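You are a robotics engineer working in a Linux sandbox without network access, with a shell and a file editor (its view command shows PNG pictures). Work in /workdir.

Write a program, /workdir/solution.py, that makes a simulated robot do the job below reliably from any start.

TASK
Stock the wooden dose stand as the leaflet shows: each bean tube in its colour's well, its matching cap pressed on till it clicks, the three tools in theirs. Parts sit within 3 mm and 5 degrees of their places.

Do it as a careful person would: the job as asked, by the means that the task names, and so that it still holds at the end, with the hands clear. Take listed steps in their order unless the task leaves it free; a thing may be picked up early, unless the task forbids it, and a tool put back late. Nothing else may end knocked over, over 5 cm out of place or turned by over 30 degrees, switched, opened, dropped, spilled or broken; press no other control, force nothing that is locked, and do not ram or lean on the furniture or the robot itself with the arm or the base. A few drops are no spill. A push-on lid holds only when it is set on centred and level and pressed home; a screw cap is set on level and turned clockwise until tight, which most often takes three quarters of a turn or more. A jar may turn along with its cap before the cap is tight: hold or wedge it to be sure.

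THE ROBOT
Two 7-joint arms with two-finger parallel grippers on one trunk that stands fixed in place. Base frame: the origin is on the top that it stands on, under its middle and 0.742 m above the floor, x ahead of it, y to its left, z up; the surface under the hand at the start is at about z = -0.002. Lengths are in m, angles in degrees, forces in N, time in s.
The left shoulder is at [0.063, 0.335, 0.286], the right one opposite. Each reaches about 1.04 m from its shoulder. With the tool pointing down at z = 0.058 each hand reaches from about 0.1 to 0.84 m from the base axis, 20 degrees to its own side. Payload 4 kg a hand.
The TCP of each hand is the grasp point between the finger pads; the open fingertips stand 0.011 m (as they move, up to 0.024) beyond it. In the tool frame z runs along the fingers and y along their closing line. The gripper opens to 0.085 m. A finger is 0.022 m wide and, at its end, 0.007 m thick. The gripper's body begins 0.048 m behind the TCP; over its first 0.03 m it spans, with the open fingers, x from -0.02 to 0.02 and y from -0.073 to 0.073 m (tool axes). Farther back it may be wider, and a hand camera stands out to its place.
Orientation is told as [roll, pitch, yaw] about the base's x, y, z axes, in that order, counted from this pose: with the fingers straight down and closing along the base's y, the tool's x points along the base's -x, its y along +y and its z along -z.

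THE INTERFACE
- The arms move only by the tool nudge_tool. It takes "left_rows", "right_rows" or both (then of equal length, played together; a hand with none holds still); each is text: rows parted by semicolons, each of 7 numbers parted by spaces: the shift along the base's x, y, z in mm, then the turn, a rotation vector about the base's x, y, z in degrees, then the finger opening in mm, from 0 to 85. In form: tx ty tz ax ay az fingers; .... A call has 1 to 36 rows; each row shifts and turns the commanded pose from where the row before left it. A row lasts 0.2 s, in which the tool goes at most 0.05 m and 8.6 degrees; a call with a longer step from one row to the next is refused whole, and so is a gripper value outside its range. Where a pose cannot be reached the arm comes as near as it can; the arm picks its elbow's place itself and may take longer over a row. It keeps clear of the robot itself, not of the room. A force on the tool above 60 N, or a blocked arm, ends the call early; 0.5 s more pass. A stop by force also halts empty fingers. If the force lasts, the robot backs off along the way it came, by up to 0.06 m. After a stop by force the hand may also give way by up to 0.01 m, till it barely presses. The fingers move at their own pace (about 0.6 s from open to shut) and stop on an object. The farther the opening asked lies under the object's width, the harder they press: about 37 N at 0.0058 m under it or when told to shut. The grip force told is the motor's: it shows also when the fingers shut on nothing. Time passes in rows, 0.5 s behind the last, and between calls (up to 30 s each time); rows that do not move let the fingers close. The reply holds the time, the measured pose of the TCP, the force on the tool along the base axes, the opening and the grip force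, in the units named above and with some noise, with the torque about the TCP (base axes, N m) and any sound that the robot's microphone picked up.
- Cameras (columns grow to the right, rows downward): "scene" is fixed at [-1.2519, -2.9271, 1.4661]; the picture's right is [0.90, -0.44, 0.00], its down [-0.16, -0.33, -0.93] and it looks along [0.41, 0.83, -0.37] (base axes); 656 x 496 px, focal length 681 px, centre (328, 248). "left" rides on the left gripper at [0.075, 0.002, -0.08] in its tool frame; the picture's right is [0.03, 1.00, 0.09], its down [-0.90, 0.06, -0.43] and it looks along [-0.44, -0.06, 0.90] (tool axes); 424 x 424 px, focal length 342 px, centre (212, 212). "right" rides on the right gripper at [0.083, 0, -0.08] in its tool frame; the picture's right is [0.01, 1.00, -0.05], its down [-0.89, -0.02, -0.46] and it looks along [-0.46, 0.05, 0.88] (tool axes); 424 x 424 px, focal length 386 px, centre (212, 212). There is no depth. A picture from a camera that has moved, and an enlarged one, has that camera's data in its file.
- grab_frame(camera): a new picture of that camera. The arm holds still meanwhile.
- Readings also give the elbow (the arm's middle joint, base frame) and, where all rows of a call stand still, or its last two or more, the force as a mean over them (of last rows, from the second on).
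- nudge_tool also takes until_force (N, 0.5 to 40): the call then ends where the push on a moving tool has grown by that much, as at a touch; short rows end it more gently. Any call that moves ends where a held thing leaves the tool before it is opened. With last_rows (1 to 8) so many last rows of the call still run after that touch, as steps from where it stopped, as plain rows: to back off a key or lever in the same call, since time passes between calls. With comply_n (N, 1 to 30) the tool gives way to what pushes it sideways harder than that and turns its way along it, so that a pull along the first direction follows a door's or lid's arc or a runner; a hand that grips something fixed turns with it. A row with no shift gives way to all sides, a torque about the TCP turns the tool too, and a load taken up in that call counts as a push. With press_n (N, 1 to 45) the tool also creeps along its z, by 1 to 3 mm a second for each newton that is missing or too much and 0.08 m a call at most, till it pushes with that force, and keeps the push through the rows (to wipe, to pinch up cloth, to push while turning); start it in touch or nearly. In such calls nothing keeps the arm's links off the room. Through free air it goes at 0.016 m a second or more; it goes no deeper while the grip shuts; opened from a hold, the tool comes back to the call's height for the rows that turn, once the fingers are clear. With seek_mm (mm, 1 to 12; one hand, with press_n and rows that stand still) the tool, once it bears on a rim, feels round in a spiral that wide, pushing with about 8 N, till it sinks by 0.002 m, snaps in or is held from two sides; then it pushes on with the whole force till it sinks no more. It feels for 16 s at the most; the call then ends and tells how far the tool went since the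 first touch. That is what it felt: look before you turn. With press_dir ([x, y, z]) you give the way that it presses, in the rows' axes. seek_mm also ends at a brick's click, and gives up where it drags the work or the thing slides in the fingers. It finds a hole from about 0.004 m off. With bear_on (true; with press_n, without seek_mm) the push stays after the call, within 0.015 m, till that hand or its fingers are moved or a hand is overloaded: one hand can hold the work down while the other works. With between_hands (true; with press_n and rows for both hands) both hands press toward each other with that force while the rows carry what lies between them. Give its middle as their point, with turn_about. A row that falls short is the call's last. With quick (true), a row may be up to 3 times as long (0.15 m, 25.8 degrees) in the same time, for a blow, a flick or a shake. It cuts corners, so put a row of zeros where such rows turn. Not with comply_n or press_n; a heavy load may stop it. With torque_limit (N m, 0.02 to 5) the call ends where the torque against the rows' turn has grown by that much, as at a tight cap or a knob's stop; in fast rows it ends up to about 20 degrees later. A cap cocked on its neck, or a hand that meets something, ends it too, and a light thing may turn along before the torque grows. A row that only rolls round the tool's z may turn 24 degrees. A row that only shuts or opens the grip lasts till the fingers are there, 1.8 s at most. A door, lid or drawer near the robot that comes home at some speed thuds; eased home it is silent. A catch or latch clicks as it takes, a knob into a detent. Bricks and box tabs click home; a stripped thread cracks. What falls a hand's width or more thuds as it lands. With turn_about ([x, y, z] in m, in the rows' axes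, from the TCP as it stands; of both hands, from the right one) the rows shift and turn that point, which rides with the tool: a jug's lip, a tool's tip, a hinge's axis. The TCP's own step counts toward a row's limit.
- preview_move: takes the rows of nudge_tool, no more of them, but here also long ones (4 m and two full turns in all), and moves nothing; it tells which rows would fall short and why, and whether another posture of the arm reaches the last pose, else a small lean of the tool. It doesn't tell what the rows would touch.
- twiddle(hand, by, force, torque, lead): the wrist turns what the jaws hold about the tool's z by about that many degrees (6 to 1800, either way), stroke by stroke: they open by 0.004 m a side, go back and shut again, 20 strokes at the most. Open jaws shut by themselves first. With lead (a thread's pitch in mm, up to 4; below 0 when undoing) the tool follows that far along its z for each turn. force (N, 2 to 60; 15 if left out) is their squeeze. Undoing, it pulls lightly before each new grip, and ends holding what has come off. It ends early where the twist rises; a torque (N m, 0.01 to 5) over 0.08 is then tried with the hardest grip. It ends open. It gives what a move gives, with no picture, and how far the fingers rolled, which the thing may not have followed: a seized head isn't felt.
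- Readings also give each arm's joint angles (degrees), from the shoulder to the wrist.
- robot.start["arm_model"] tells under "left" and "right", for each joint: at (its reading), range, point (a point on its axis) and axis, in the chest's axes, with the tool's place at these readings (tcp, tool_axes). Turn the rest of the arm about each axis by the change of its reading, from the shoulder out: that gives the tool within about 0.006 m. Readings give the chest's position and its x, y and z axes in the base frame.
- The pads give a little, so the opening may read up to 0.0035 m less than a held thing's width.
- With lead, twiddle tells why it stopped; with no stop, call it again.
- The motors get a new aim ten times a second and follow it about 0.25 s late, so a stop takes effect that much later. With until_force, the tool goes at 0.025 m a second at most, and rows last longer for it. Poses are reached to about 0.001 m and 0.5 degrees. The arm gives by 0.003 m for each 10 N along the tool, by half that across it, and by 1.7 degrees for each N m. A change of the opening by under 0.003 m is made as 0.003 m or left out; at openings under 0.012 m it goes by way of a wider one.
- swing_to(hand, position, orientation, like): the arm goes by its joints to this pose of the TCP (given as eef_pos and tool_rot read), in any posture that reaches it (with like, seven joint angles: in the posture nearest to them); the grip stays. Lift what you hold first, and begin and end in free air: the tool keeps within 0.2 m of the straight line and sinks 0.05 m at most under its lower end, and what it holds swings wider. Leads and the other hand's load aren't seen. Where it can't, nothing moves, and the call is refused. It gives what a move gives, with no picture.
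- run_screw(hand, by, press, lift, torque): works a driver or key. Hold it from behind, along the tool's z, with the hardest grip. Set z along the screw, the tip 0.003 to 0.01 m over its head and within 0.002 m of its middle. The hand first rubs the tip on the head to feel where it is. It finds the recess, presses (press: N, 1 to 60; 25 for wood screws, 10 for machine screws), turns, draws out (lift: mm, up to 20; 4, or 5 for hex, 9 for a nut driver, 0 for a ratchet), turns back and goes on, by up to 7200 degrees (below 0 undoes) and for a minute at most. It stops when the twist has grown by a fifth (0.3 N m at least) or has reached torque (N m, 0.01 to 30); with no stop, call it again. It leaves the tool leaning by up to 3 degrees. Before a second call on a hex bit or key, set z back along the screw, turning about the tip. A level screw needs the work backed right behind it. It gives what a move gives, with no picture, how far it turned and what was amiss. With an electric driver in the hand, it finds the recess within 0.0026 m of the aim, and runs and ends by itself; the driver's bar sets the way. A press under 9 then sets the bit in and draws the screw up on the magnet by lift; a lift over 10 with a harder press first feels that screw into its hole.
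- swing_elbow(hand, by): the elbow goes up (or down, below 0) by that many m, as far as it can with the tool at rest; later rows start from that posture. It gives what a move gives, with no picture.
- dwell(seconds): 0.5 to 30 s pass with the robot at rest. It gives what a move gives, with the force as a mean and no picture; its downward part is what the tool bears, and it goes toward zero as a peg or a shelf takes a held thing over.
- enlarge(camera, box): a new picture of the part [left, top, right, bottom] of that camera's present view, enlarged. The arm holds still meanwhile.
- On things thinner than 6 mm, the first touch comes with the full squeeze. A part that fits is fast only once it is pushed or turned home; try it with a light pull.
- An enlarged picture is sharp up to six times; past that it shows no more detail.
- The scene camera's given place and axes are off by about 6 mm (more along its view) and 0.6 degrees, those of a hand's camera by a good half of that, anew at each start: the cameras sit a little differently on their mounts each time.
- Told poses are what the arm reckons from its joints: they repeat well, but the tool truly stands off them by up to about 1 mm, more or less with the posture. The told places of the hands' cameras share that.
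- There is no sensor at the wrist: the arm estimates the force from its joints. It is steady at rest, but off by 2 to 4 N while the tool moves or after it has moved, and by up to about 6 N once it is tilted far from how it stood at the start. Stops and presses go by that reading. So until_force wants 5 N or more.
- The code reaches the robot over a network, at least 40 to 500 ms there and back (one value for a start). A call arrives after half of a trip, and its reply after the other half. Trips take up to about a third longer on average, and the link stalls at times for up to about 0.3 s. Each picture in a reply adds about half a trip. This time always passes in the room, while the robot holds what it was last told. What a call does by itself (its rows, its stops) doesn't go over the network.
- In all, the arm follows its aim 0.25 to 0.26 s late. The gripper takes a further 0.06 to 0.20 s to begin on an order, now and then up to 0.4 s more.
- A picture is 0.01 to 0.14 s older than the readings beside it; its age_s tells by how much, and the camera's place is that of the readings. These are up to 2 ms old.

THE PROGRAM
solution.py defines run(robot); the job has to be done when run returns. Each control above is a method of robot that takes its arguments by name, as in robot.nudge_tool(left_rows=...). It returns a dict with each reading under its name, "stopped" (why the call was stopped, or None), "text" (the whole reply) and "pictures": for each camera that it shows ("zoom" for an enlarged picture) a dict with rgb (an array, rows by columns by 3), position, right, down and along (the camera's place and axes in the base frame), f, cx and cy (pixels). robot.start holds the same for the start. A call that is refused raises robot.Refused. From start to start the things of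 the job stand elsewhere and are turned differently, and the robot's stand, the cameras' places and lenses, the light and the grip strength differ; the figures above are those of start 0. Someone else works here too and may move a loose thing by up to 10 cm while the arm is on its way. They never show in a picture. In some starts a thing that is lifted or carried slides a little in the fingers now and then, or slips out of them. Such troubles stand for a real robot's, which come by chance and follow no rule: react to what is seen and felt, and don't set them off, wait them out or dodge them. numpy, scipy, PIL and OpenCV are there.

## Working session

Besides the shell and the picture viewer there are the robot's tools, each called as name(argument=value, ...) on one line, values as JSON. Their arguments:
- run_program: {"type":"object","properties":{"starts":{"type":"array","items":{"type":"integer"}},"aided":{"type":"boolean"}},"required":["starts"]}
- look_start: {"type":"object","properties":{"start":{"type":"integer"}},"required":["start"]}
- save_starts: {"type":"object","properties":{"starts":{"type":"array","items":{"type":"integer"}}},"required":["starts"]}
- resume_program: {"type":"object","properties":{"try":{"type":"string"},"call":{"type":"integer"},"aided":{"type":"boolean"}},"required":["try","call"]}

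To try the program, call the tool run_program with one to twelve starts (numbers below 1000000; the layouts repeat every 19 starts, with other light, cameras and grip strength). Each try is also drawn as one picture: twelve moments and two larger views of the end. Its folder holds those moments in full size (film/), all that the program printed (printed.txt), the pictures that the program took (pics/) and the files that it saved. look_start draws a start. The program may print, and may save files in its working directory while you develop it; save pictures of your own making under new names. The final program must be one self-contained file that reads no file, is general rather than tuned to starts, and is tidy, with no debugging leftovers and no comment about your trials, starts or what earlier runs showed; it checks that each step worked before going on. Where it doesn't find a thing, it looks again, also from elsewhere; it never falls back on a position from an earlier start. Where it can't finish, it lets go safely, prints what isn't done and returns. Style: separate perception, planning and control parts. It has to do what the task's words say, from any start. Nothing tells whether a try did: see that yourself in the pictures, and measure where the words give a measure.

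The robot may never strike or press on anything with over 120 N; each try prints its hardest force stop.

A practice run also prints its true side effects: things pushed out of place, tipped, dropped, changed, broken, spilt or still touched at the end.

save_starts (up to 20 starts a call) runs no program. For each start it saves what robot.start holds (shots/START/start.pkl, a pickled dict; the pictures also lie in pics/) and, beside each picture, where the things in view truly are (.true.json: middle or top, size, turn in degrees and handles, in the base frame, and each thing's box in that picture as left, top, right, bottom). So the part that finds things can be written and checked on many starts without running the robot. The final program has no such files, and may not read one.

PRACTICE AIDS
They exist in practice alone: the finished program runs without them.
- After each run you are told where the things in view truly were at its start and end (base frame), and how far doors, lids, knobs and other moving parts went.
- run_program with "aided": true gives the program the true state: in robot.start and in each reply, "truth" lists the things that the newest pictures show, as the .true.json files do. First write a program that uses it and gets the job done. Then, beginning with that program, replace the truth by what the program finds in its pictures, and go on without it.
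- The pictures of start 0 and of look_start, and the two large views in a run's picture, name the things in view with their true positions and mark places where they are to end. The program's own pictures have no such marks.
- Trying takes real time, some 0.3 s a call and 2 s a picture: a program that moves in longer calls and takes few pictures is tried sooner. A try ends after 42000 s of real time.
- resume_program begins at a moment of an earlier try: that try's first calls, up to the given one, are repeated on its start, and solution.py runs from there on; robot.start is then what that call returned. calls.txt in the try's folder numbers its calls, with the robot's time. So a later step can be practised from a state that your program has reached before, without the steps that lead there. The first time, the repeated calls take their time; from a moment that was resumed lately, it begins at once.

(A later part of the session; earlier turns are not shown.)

View /workdir/dev/s.png

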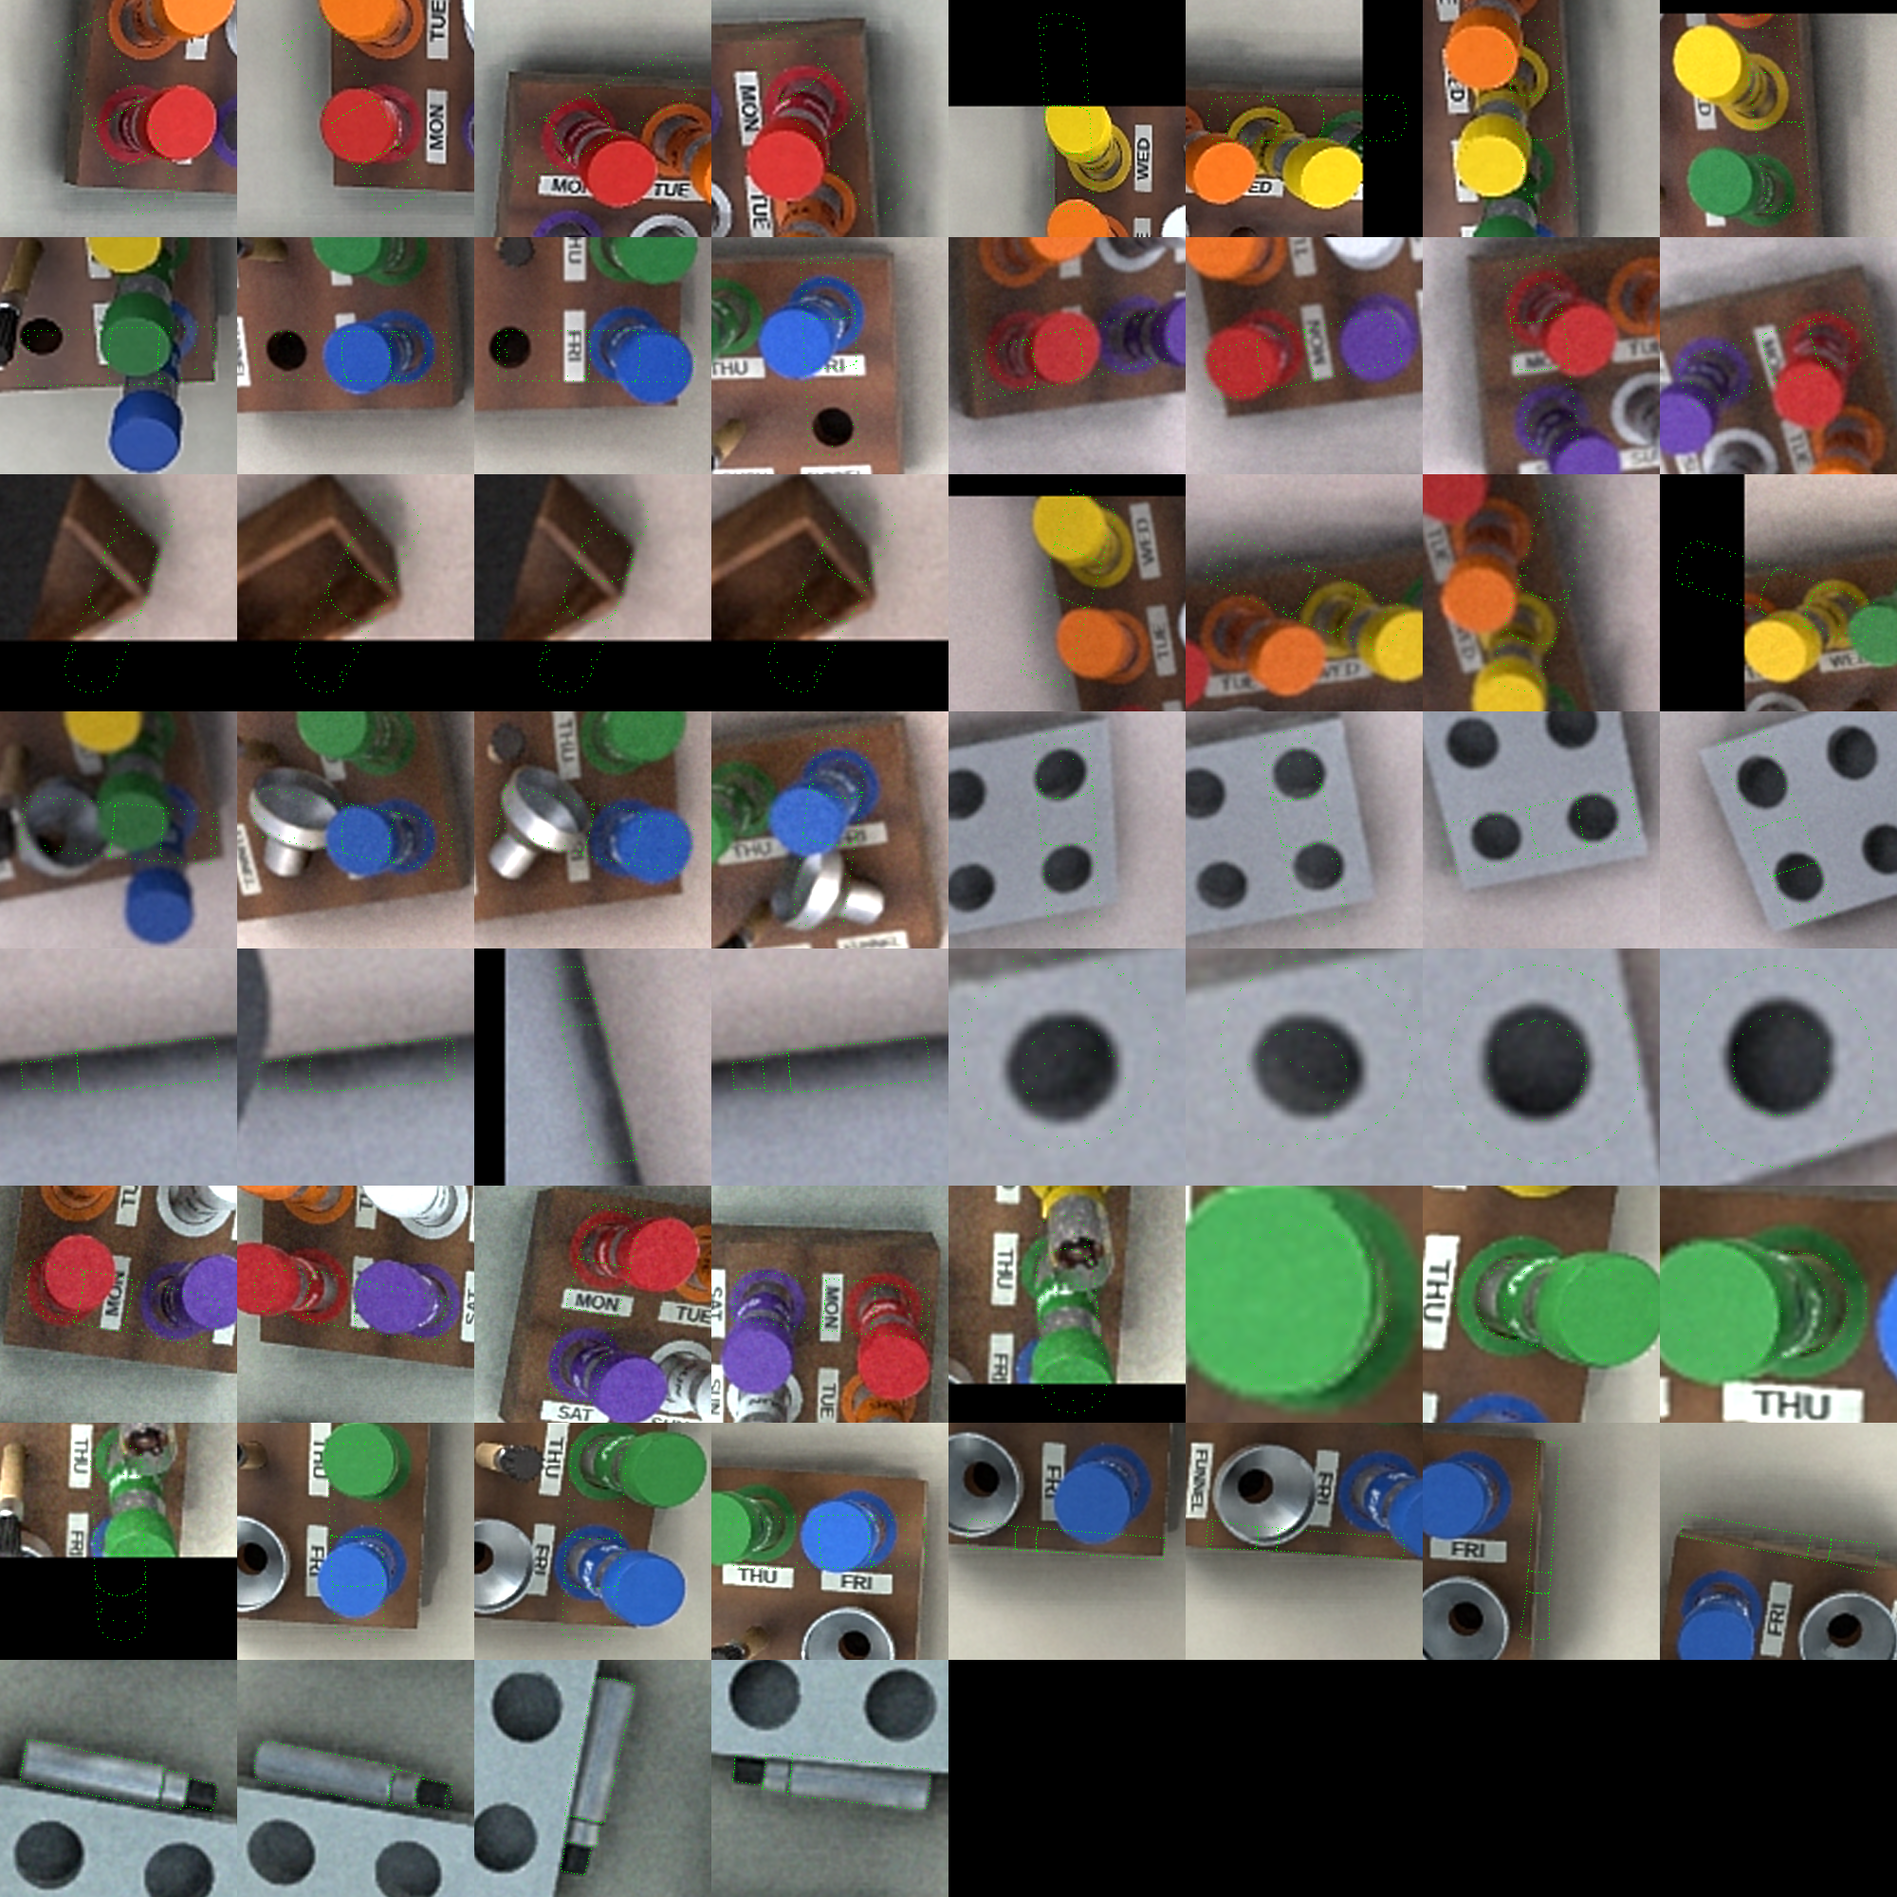

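```bash
cd /workdir && ls -la . src dev dev/data runs 2>/dev/null | head -120 && wc -l src/*.py
```

```text
.:
total 80
drwxr-xr-x  9 agent agent  4096 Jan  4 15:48 .
drwxr-xr-x 22 root  root   4096 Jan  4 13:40 ..
drwx------  3 agent agent  4096 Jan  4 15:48 .config
drwxr-xr-x  3 agent agent  4096 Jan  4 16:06 dev
drwxr-xr-x  2 agent agent  4096 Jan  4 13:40 pics
drwxr-xr-x 26 agent agent  4096 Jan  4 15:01 runs
drwxr-xr-x 29 agent agent  4096 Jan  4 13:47 shots
-rw-r--r--  1 agent agent 36654 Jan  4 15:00 solution.py
drwxr-xr-x  2 agent agent  4096 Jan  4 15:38 src
drwxr-xr-x  3 agent agent  4096 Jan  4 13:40 start0

dev:
total 14120
drwxr-xr-x 3 agent agent    4096 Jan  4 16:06 .
drwxr-xr-x 9 agent agent    4096 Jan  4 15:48 ..
-rw-r--r-- 1 agent agent    1431 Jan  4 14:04 cal.py
-rw-r--r-- 1 agent agent    2219 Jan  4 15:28 close.py
-rw-r--r-- 1 agent agent     727 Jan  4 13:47 cmp.py
drwxr-xr-x 2 agent agent    4096 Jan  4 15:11 data
-rw-r--r-- 1 agent agent     692 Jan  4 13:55 ed.py
-rw-r--r-- 1 agent agent    1473 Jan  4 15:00 elbow_run.py
-rw-r--r-- 1 agent agent     152 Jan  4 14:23 lg.sh
-rw-r--r-- 1 agent agent    2222 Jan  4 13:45 lib0.py
-rw-r--r-- 1 agent agent     331 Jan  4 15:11 lite.py
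-rw-r--r-- 1 agent agent    5335 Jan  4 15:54 load.py
-rw-r--r-- 1 agent agent 3004469 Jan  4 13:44 m0.png
-rw-r--r-- 1 agent agent 2956333 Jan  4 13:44 m1.png
-rw-r--r-- 1 agent agent 3662175 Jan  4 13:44 m2.png
-rw-r--r-- 1 agent agent    3703 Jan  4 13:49 meas.py
-rw-r--r-- 1 agent agent     916 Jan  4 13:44 mont.py
-rw-r--r-- 1 agent agent   10252 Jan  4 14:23 phys_run.py
-rw-r--r-- 1 agent agent    2439 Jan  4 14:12 plantest.py
-rw-r--r-- 1 agent agent    2309 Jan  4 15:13 prof.py
-rw-r--r-- 1 agent agent   10613 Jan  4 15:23 room.pkl
-rw-r--r-- 1 agent agent     332 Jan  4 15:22 room.py
-rw-r--r-- 1 agent agent 4692893 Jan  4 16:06 s.png
-rw-r--r-- 1 agent agent    1090 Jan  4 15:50 scene_t.py
-rw-r--r-- 1 agent agent     732 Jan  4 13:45 sheet.py
-rw-r--r-- 1 agent agent    1344 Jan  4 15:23 srch.py
-rw-r--r-- 1 agent agent    1984 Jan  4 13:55 survey_run.py
-rw-r--r-- 1 agent agent   15851 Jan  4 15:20 true.pkl
-rw-r--r-- 1 agent agent     117 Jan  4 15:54 two.sh

dev/data:
total 479532
drwxr-xr-x 2 agent agent     4096 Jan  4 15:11 .
drwxr-xr-x 3 agent agent     4096 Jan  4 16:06 ..
-rw-r--r-- 1 agent agent 10808184 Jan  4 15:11 009_0.pkl
-rw-r--r-- 1 agent agent 10807446 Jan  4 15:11 009_11.pkl
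-rw-r--r-- 1 agent agent 10807949 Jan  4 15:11 009_12.pkl
-rw-r--r-- 1 agent agent 10808174 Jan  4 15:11 009_14.pkl
-rw-r--r-- 1 agent agent 10808169 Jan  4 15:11 009_16.pkl
-rw-r--r-- 1 agent agent 10807453 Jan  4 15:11 009_4.pkl
-rw-r--r-- 1 agent agent 10808193 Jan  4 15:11 009_5.pkl
-rw-r--r-- 1 agent agent 10808265 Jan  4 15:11 009_6.pkl
-rw-r--r-- 1 agent agent 53142596 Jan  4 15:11 013_0.pkl
-rw-r--r-- 1 agent agent 60191549 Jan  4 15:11 014_20.pkl
-rw-r--r-- 1 agent agent 58546425 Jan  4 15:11 014_21.pkl
-rw-r--r-- 1 agent agent 60191398 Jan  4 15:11 014_28.pkl
-rw-r--r-- 1 agent agent 55853634 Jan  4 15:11 014_32.pkl
-rw-r--r-- 1 agent agent 59649257 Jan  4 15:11 014_33.pkl
-rw-r--r-- 1 agent agent 56936588 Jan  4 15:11 014_34.pkl

runs:
total 104
drwxr-xr-x 26 agent agent 4096 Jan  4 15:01 .
drwxr-xr-x  9 agent agent 4096 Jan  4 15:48 ..
drwxr-xr-x  3 agent agent 4096 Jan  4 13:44 002_start1
drwxr-xr-x  4 agent agent 4096 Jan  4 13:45 003_start0
drwxr-xr-x  4 agent agent 4096 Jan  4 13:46 004_start0
drwxr-xr-x  4 agent agent 4096 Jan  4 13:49 006_start0
drwxr-xr-x  4 agent agent 4096 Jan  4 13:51 007_start0
drwxr-xr-x  4 agent agent 4096 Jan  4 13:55 008_start5
drwxr-xr-x  4 agent agent 4096 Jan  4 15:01 009_start0
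drwxr-xr-x  4 agent agent 4096 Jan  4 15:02 009_start11
drwxr-xr-x  4 agent agent 4096 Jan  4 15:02 009_start12
drwxr-xr-x  4 agent agent 4096 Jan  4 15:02 009_start14
drwxr-xr-x  4 agent agent 4096 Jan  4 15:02 009_start16
drwxr-xr-x  4 agent agent 4096 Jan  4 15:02 009_start4
drwxr-xr-x  4 agent agent 4096 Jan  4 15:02 009_start5
drwxr-xr-x  4 agent agent 4096 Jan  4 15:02 009_start6
drwxr-xr-x  3 agent agent 4096 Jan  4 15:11 013_start0
drwxr-xr-x  3 agent agent 4096 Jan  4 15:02 014_start20
drwxr-xr-x  3 agent agent 4096 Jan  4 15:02 014_start21
drwxr-xr-x  3 agent agent 4096 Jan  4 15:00 014_start25
drwxr-xr-x  3 agent agent 4096 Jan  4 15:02 014_start28
drwxr-xr-x  3 agent agent 4096 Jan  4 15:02 014_start32
drwxr-xr-x  3 agent agent 4096 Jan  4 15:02 014_start33
drwxr-xr-x  3 agent agent 4096 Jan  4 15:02 014_start34
drwxr-xr-x  3 agent agent 4096 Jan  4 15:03 014_start35
drwxr-xr-x  4 agent agent 4096 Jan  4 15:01 015_start0

src:
total 96
drwxr-xr-x 2 agent agent  4096 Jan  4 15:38 .
drwxr-xr-x 9 agent agent  4096 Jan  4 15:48 ..
-rw-r--r-- 1 agent agent  6638 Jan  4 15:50 10_geometry.py
-rw-r--r-- 1 agent agent  5380 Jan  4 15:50 15_kit.py
-rw-r--r-- 1 agent agent  6192 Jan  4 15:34 20_perception.py
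-rw-r--r-- 1 agent agent  6013 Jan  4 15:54 21_stand.py
-rw-r--r-- 1 agent agent  4602 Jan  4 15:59 22_room.py
-rw-r--r-- 1 agent agent 12259 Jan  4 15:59 23_parts.py
-rw-r--r-- 1 agent agent   898 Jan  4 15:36 24_clutter.py
-rw-r--r-- 1 agent agent  8330 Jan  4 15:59 25_scene.py
-rw-r--r-- 1 agent agent  8251 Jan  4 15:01 30_planning.py
-rw-r--r-- 1 agent agent  3482 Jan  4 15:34 31_transfer.py
-rw-r--r-- 1 agent agent  3693 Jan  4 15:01 40_control.py
  192 src/10_geometry.py
  150 src/15_kit.py
  134 src/20_perception.py
  125 src/21_stand.py
   98 src/22_room.py
  230 src/23_parts.py
   16 src/24_clutter.py
  168 src/25_scene.py
  174 src/30_planning.py
   84 src/31_transfer.py
   93 src/40_control.py
 1464 total
```

```bash
cd /workdir && cat src/10_geometry.py src/15_kit.py src/20_perception.py
```

```text
"""Stock the dose stand with its bean tubes, their caps and the three tools.

The file has five parts: geometry and the shapes of the kit, perception, planning, control, and
the job that ties them together. Lengths are in metres and angles in radians; poses are 4 x 4
matrices in the base frame, and most functions take stacks of them.
"""
import itertools
from dataclasses import dataclass, field, replace
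from functools import cached_property, lru_cache

import cv2
import numpy as np
from scipy import ndimage
from scipy.optimize import least_squares, linear_sum_assignment
from scipy.spatial import cKDTree
from scipy.spatial.transform import Rotation

# ==================================================================================================
# Geometry
# ==================================================================================================

MM = 0.001
DEG = np.pi / 180
UP = np.array([0.0, 0.0, 1.0])
FINGERS_DOWN = np.diag([-1.0, 1.0, -1.0])
HANDS = ("left", "right")


def norm(vectors):
    return np.sqrt(dot(vectors, vectors))


def dot(first, second):
    return np.einsum("...i,...i->...", first, second)


def largest(vectors):
    return np.maximum(np.maximum(vectors[..., 0], vectors[..., 1]), vectors[..., 2])


def unit(vectors):
    return vectors / np.maximum(norm(vectors), 1e-9)[..., None]


def wrap(angle):
    return (angle + np.pi) % (2 * np.pi) - np.pi


def heading(angle):
    """The level unit vector at this angle from the base's x."""
    return np.stack([np.cos(angle), np.sin(angle), np.zeros_like(angle)], axis=-1)


def bearing(vectors):
    return np.arctan2(vectors[..., 1], vectors[..., 0])


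def angle_between(first, second):
    return np.arccos(np.clip(dot(unit(first), unit(second)), -1, 1))


def angle_about(axis, first, second):
    return np.arctan2(dot(np.cross(first, second), axis), dot(first, second))


def circle(axis, count=12):
    """Unit vectors all round an axis."""
    around = heading(np.linspace(0, 2 * np.pi, count, endpoint=False))
    return around[:, :2] @ np.linalg.svd(axis[None])[2][1:]


def lattice(*axes):
    """All combinations of the given values, one to a row."""
    return np.stack(np.meshgrid(*axes, indexing="ij"), axis=-1).reshape(-1, len(axes))


def frame(rotation=np.eye(3), position=(0.0, 0.0, 0.0)):
    position = np.asarray(position, float)
    pose = np.zeros(np.broadcast_shapes(rotation.shape[:-2], position.shape[:-1]) + (4, 4))
    pose[..., :3, :3] = rotation
    pose[..., :3, 3] = position
    pose[..., 3, 3] = 1
    return pose


def turned(yaw, pitch=0.0):
    """The rotation by a pitch about y and then a yaw about z."""
    yaw, pitch = np.broadcast_arrays(yaw, pitch)
    angles = np.stack([pitch, yaw], axis=-1).reshape(-1, 2)
    return Rotation.from_euler("yz", angles).as_matrix().reshape(yaw.shape + (3, 3))


def tool_pose(position, yaw, tilt=0.0):
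    """A tool pose with a level closing line; the camera looks along the heading of the yaw."""
    return frame(turned(yaw, tilt) @ FINGERS_DOWN, position)


def yaw_and_tilt(pose):
    yaw = bearing(pose[..., :3, 1]) - np.pi / 2
    fingers = pose[..., :3, 2]
    return yaw, np.arctan2(-dot(fingers, heading(yaw)), -fingers[..., 2])


def shifted(pose, shift):
    return frame(position=shift) @ pose


def transform(pose, points):
    return points @ np.swapaxes(pose[..., :3, :3], -1, -2) + pose[..., None, :3, 3]


def rotation_between(start, end):
    """The rotation vector, in base axes, that turns one pose into the other."""
    return Rotation.from_matrix(end[:3, :3] @ start[:3, :3].T).as_rotvec()


@dataclass
class Rod:
    """A solid cylinder between two points."""
    start: np.ndarray
    end: np.ndarray
    radius: float

    def distance(self, points):
        axis = unit(self.end - self.start)
        offset = points - (self.start + self.end) / 2
        along = offset @ axis
        across = np.sqrt(np.maximum(dot(offset, offset) - along ** 2, 0)) - self.radius
        beyond = np.abs(along) - norm(self.end - self.start) / 2
        return (np.hypot(np.maximum(across, 0), np.maximum(beyond, 0))
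                + np.minimum(np.maximum(across, beyond), 0))

    def points(self):
        """Points on both rims."""
        rim = self.radius * circle(self.end - self.start)
        return np.vstack([self.start + rim, self.end + rim])


@dataclass
class Block:
    """A solid box between two corners, given in the frame of its pose."""
    pose: np.ndarray
    low: tuple
    high: tuple

    def distance(self, points):
        local = (points - self.pose[:3, 3]) @ self.pose[:3, :3]
        beyond = np.maximum(np.subtract(self.low, local), np.subtract(local, self.high))
        return norm(np.maximum(beyond, 0)) + np.minimum(largest(beyond), 0)

    def points(self, step=np.inf):
        """Points on the surface, at most this far apart; by default the corners."""
        counts = np.maximum(np.ceil(np.subtract(self.high, self.low) / step), 1).astype(int)
        share = lattice(*(np.linspace(0, 1, count + 1) for count in counts))
        share = share[((share == 0) | (share == 1)).any(axis=1)]
        return transform(self.pose, self.low + share * np.subtract(self.high, self.low))


class Cloud:
    """Things of unknown shape, as the points that they fill."""

    def __init__(self, points, radius):
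        self.tree = cKDTree(points)
        self.radius = radius

    def distance(self, points):
        return self.tree.query(points, distance_upper_bound=0.12)[0] - self.radius


def finger_reach(opening):
    """How far the fingertips stand beyond the TCP; they swing forward on links as they shut."""
    return np.sqrt(0.0571 ** 2 - (opening / 2 - 0.0049) ** 2) - 0.0327


def finger_blocks(opening):
    """The pads, finger ends and links of both fingers, in the tool frame."""
    tip, pad = finger_reach(opening), opening / 2
    knuckle, root = np.array([0, pad + 0.031, tip - 0.045]), np.array([0, 0.070, -0.070])
    link = unit(root - knuckle)
    link_pose = frame(np.column_stack([[1, 0, 0], link, np.cross([1, 0, 0], link)]), knuckle)
    blocks = []
    for side in (frame(), frame(turned(np.pi))):
        blocks += [
            Block(side, (-0.011, pad, tip - 0.007), (0.011, pad + 0.0075, tip)),
            Block(side, (-0.0115, pad, tip - 0.040), (0.0115, pad + 0.0145, tip - 0.007)),
            Block(side, (-0.018, pad, tip - 0.060), (0.018, pad + 0.013, tip - 0.039)),
            Block(side, (-0.0135, pad, tip - 0.055), (0.0135, pad + 0.027, tip - 0.041)),
            Block(side @ link_pose, (-0.0135, 0, -0.014), (0.0135, norm(root - knuckle), 0)),
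        ]
    return blocks


# ==================================================================================================
# The kit, at its nominal size; the true size is measured on the stand
# ==================================================================================================

# The materials that parts are known by, the most telling first, and how much of each shows clearly.
CUE_LEVELS = {"label": 0.5, "plastic": 0.85, "black": 0.9, "beans": 0.85, "wood": 0.5, "metal": 0.95}


@dataclass(frozen=True)
class Shape:
    """A kind of round part."""
    name: str
    sections: tuple       # each: material, bottom, top, lower radius, upper radius, in mm
    grip_height: float    # where it is pinched
    grip_depth: float     # how far the fingertips reach past that point
    seat_height: float    # where its foot ends up, from the stand's top
    seat_depth: float     # how far it slides into its seat
    clear_score: float    # what it scores in pictures that show it well

    @cached_property
    def profile(self):
        return np.array([section[1:] for section in self.sections]) * MM

    @cached_property
    def materials(self):
        return [section[0] for section in self.sections]

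    @cached_property
    def cues(self):
        return [material for material in CUE_LEVELS if material in self.materials]

    @cached_property
    def cue_height(self):
        return self.profile[self.materials.index(self.cues[0]), :2].mean()

    @cached_property
    def height(self):
        return self.profile[:, 1].max()

    @cached_property
    def radius(self):
        return self.profile[:, 2:].max()

    def radius_at(self, height):
        return max(np.interp(height, row[:2], row[2:], 0, 0) for row in self.profile)


TUBE = Shape("tube", (("glass", 0, 46.7, 13.2, 13.3), ("beans", 4, 46.7, 10.7, 10.7),
                      ("label", 46.7, 72.1, 13.5, 13.5), ("beans", 72.1, 90.5, 10.8, 10.8),
                      ("glass", 72.1, 100.4, 13.4, 13.0)), 0.083, 0.014, -0.028, 0.028, 0.64)
CAP = Shape("cap", (("plastic", 0, 16.1, 16.7, 15.8),), 0.009, 0.007, 0.062, 0.0095, 0.78)
MISTER = Shape("mister", (("metal", 0, 56.7, 8.55, 8.55), ("metal", 56.7, 67.3, 7.25, 7.2),
                          ("black", 67.3, 79.8, 5.6, 5.35)), 0.051, 0.005, -0.0265, 0.0265, 0.5)
BRUSH = Shape("brush", (("wood", 0, 68.7, 6.1, 6.1), ("metal", 68.7, 80.1, 6.5, 6.3),
                        ("black", 80.1, 105.2, 6.0, 8.2)), 0.075, 0.012, -0.0265, 0.0265, 0.54)
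FUNNEL = Shape("funnel", (("metal", 0, 20.7, 11.05, 11.05), ("metal", 20.7, 35.7, 11.05, 23.8),
                          ("metal", 35.7, 47.5, 23.8, 23.5)), 0.042, 0.007, -0.017, 0.017, 0.7)
CAP_BORE = 0.0135

COLOURS = ("red", "orange", "yellow", "green", "blue", "purple", "white")
WHITE = COLOURS.index("white")

# The leaflet's steps, as shape and well: each row's tubes and then their caps, at last the tools.
STEPS = ([(shape, well) for row in (range(5), (5, 6)) for shape in (TUBE, CAP) for well in row]
         + [(FUNNEL, 9), (BRUSH, 8), (MISTER, 7)])

STAND_HEIGHT = 0.0412
STAND_CORNERS = np.array([[-0.073, -0.1435, -STAND_HEIGHT], [0.061, 0.1435, 0.0]])
WELLS = lattice([0.03155, -0.03155], 0.0545 * np.arange(2, -3, -1), [0.0])
WELL_RADII = np.array([14.0] * 7 + [9.05, 6.6, 11.45]) * MM
RING_RADIUS = 0.0206


@dataclass
class Stand:
    """The dose stand: the middle of its top, with x toward the back row."""
    pose: np.ndarray
    scale: float = 1.0

    @property
    def wells(self):
        return transform(self.pose, WELLS * self.scale)

    @property
    def rings(self):
        """Points on the coloured ring round each tube's well."""
        return self.wells[:len(COLOURS), None] + 0.85 * RING_RADIUS * self.scale * circle(UP, 18)

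    @property
    def table_height(self):
        return self.pose[2, 3] - STAND_HEIGHT * self.scale

    @property
    def block(self):
        return Block(self.pose, *STAND_CORNERS * self.scale)

    def seat(self, shape, well):
        """The part as it is to stand in the end."""
        foot = self.wells[well] + shape.seat_height * self.scale * UP
        return Part(shape, self.scale, foot, UP, well)


@dataclass(eq=False)
class Part:
    """A part where it was last seen: the middle of its foot, and its axis from foot to top."""
    shape: Shape
    scale: float
    foot: np.ndarray
    axis: np.ndarray
    well: int

    def __getitem__(self, index):
        return replace(self, foot=self.foot[index], axis=self.axis[index])

    def at(self, height):
        """The point on the axis at this nominal height."""
        return self.foot + height * self.scale * self.axis

    @property
    def step(self):
        return self.shape, self.well

    @property
    def grip(self):
        return self.at(self.shape.grip_height)

    @property
    def middle(self):
        return self.at(self.shape.height / 2)

    @property
    def top(self):
        return self.at(self.shape.height)

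    @property
    def radius(self):
        return self.shape.radius * self.scale

    @property
    def rod(self):
        return Rod(self.foot, self.top, self.radius)

    def moved(self, pose):
        return replace(self, foot=pose[:3, :3] @ self.foot + pose[:3, 3],
                       axis=pose[:3, :3] @ self.axis)

    def distance_to(self, other):
        return max(norm(self.foot - other.foot), norm(self.top - other.top))


# ==================================================================================================
# Perception
# ==================================================================================================

def sample(image, pixels):
    """The image's values at these pixels, interpolated; zero outside of it."""
    flat = pixels.reshape(-1, 2).astype(np.float32)
    padded = np.vstack([flat, np.zeros((1024 - len(flat) % 1024, 2), np.float32)])
    values = cv2.remap(image, padded.reshape(-1, 1024, 2), None, cv2.INTER_LINEAR)
    values = values.reshape((-1,) + image.shape[2:])[:len(flat)]
    return values.reshape(pixels.shape[:-1] + image.shape[2:])


def blur(image, sigma):
    return cv2.GaussianBlur(image, (0, 0), sigma)


def ramp(values, low, high):
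    """Zero at low, one at high, and level beyond them."""
    return np.clip((values - low) / (high - low), 0, 1)


def camera_pose(picture):
    axes = np.column_stack([picture["right"], picture["down"], picture["along"]])
    return frame(Rotation.from_matrix(axes).as_matrix(), picture["position"])


def join_quarters(whole, quarters):
    """One picture of double size from four enlarged quarters, each exposed like the whole."""
    rgb = cv2.resize(whole["rgb"], None, fx=2, fy=2).astype(np.float32)
    height, width = whole["rgb"].shape[:2]
    for (row, column), quarter in zip(itertools.product((0, height), (0, width)), quarters):
        tile = rgb[row:row + height, column:column + width]
        tile[:] = quarter["rgb"] * np.median((tile + 1) / (quarter["rgb"] + 1.0), axis=(0, 1))
    return {**whole, "rgb": rgb, **{key: 2 * whole[key] for key in ("f", "cx", "cy")}}


class View:
    """A picture from a hand's camera, and where the camera was."""

    def __init__(self, picture, hand, mount, opening):
        self.hand = hand
        self.rgb = np.asarray(picture["rgb"], np.float32)
        self.focal = picture["f"]
        self.centre = np.array([picture["cx"], picture["cy"]]) - 0.5
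        self.told = self.pose = camera_pose(picture)
        self.edge_fields = {}
        self.open = np.zeros(self.rgb.shape[:2], np.float32)
        self.open[3:-3, 3:-3] = 1
        tool = self.told @ np.linalg.inv(mount)
        self.open *= 1 - self.silhouette(replace(block, pose=tool @ block.pose)
                                         for block in finger_blocks(opening))

    @property
    def eye(self):
        return self.pose[:3, 3]

    @cached_property
    def smooth(self):
        return blur(self.rgb, 0.8)

    @cached_property
    def shade(self):
        """The brightness of each pixel against that of the bright things around it."""
        grey = self.smooth.mean(axis=-1)
        size = 0.15 * self.focal / max(self.eye[2] - 0.05, 0.15)
        around = ndimage.percentile_filter(grey[6::12, 6::12], 80, size=int(size / 12))
        return grey / (cv2.resize(blur(around, 1), grey.shape[::-1]) + 1)

    @cached_property
    def gradients(self):
        tones = np.log(self.smooth + 25)
        return [cv2.Sobel(tones, -1, *order, scale=1 / 8) for order in ((1, 0), (0, 1))]

    def silhouette(self, solids):
        image = np.zeros(self.rgb.shape[:2], np.float32)
        for solid in solids:
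            corners = self.project(solid.points()).astype(np.int32)
            cv2.fillConvexPoly(image, cv2.convexHull(corners), 1)
        return image

    def project(self, points):
        local = (points - self.eye) @ self.pose[:3, :3]
        return self.centre + self.focal * local[..., :2] / np.maximum(local[..., 2:], 0.01)

    def rays(self, pixels):
        plane = (pixels - self.centre) / self.focal
        return unit(np.concatenate([plane, np.ones_like(plane[..., :1])], -1) @ self.pose[:3, :3].T)

    def pixel_size(self, point):
        return max((point - self.eye) @ self.pose[:3, 2], 0.01) / self.focal

    def shows(self, points):
        return sample(self.open, self.project(points)) > 0.99

    def colours(self, points):
        return sample(self.rgb, self.project(points))

    def edge_field(self, reach):
        """At each pixel the doubled direction of the edge within reach, as long as it is distinct."""
        if reach not in self.edge_fields:
            gx, gy = self.gradients
            xx, xy, yy = (blur(dot(a, b), reach) for a, b in ((gx, gx), (gx, gy), (gy, gy)))
            floor = 0.012 ** 2 + 3 * np.quantile(xx + yy, 0.3)
            self.edge_fields[reach] = np.dstack([yy - xx, -2 * xy]) / (xx + yy + floor)[..., None]
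        return self.edge_fields[reach]

    def edge_support(self, points, tangents, reach=1):
        """From -1 to 1: how well an edge runs along each tangent."""
        pixels = self.project(points)
        u, v = np.moveaxis(self.project(points + MM * tangents) - pixels, -1, 0)
        cosine, sine = np.moveaxis(sample(self.edge_field(reach), pixels), -1, 0)
        return (cosine * (u * u - v * v) + sine * 2 * u * v) / (u * u + v * v + 1e-9)

    def edge_offsets(self, points, tangents, window):
        """The direction across each expected edge, how far off it is seen, and how distinctly."""
        across = unit(np.cross(tangents, points - self.eye))
        pixel = self.pixel_size(points.mean(axis=0))
        steps = np.linspace(-1, 1, 41) * max(window, 2.5 * pixel)
        lines = points[:, None] + steps[:, None] * across[:, None]
        values = sum(self.colours(lines + slide * pixel * tangents[:, None])
                     for slide in (-2, -1, 0, 1, 2)) / 5
        sigma = max(1.0, 0.8 * pixel / (steps[1] - steps[0]))
        slopes = ndimage.gaussian_filter1d(values, sigma, 1, order=1, mode="nearest")
        slope = norm(slopes / (values.mean(axis=1, keepdims=True) + 25))
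        contrast = slope * max(sigma, 1.4 * pixel / (steps[1] - steps[0])) * 2.5
        peaks = slope == ndimage.maximum_filter1d(slope, 3, 1)
        peaks[:, [0, 1, -2, -1]] = False
        merit = peaks * contrast / (contrast + 0.25) * np.exp(-(steps / steps[-1]) ** 2)
        best, rows = merit.argmax(axis=1), np.arange(len(points))
        distinct = ramp(contrast[rows, best], 0.03, 0.3) * peaks[rows, best]
        return across, steps[best], distinct * self.shows(lines[rows, best])
```

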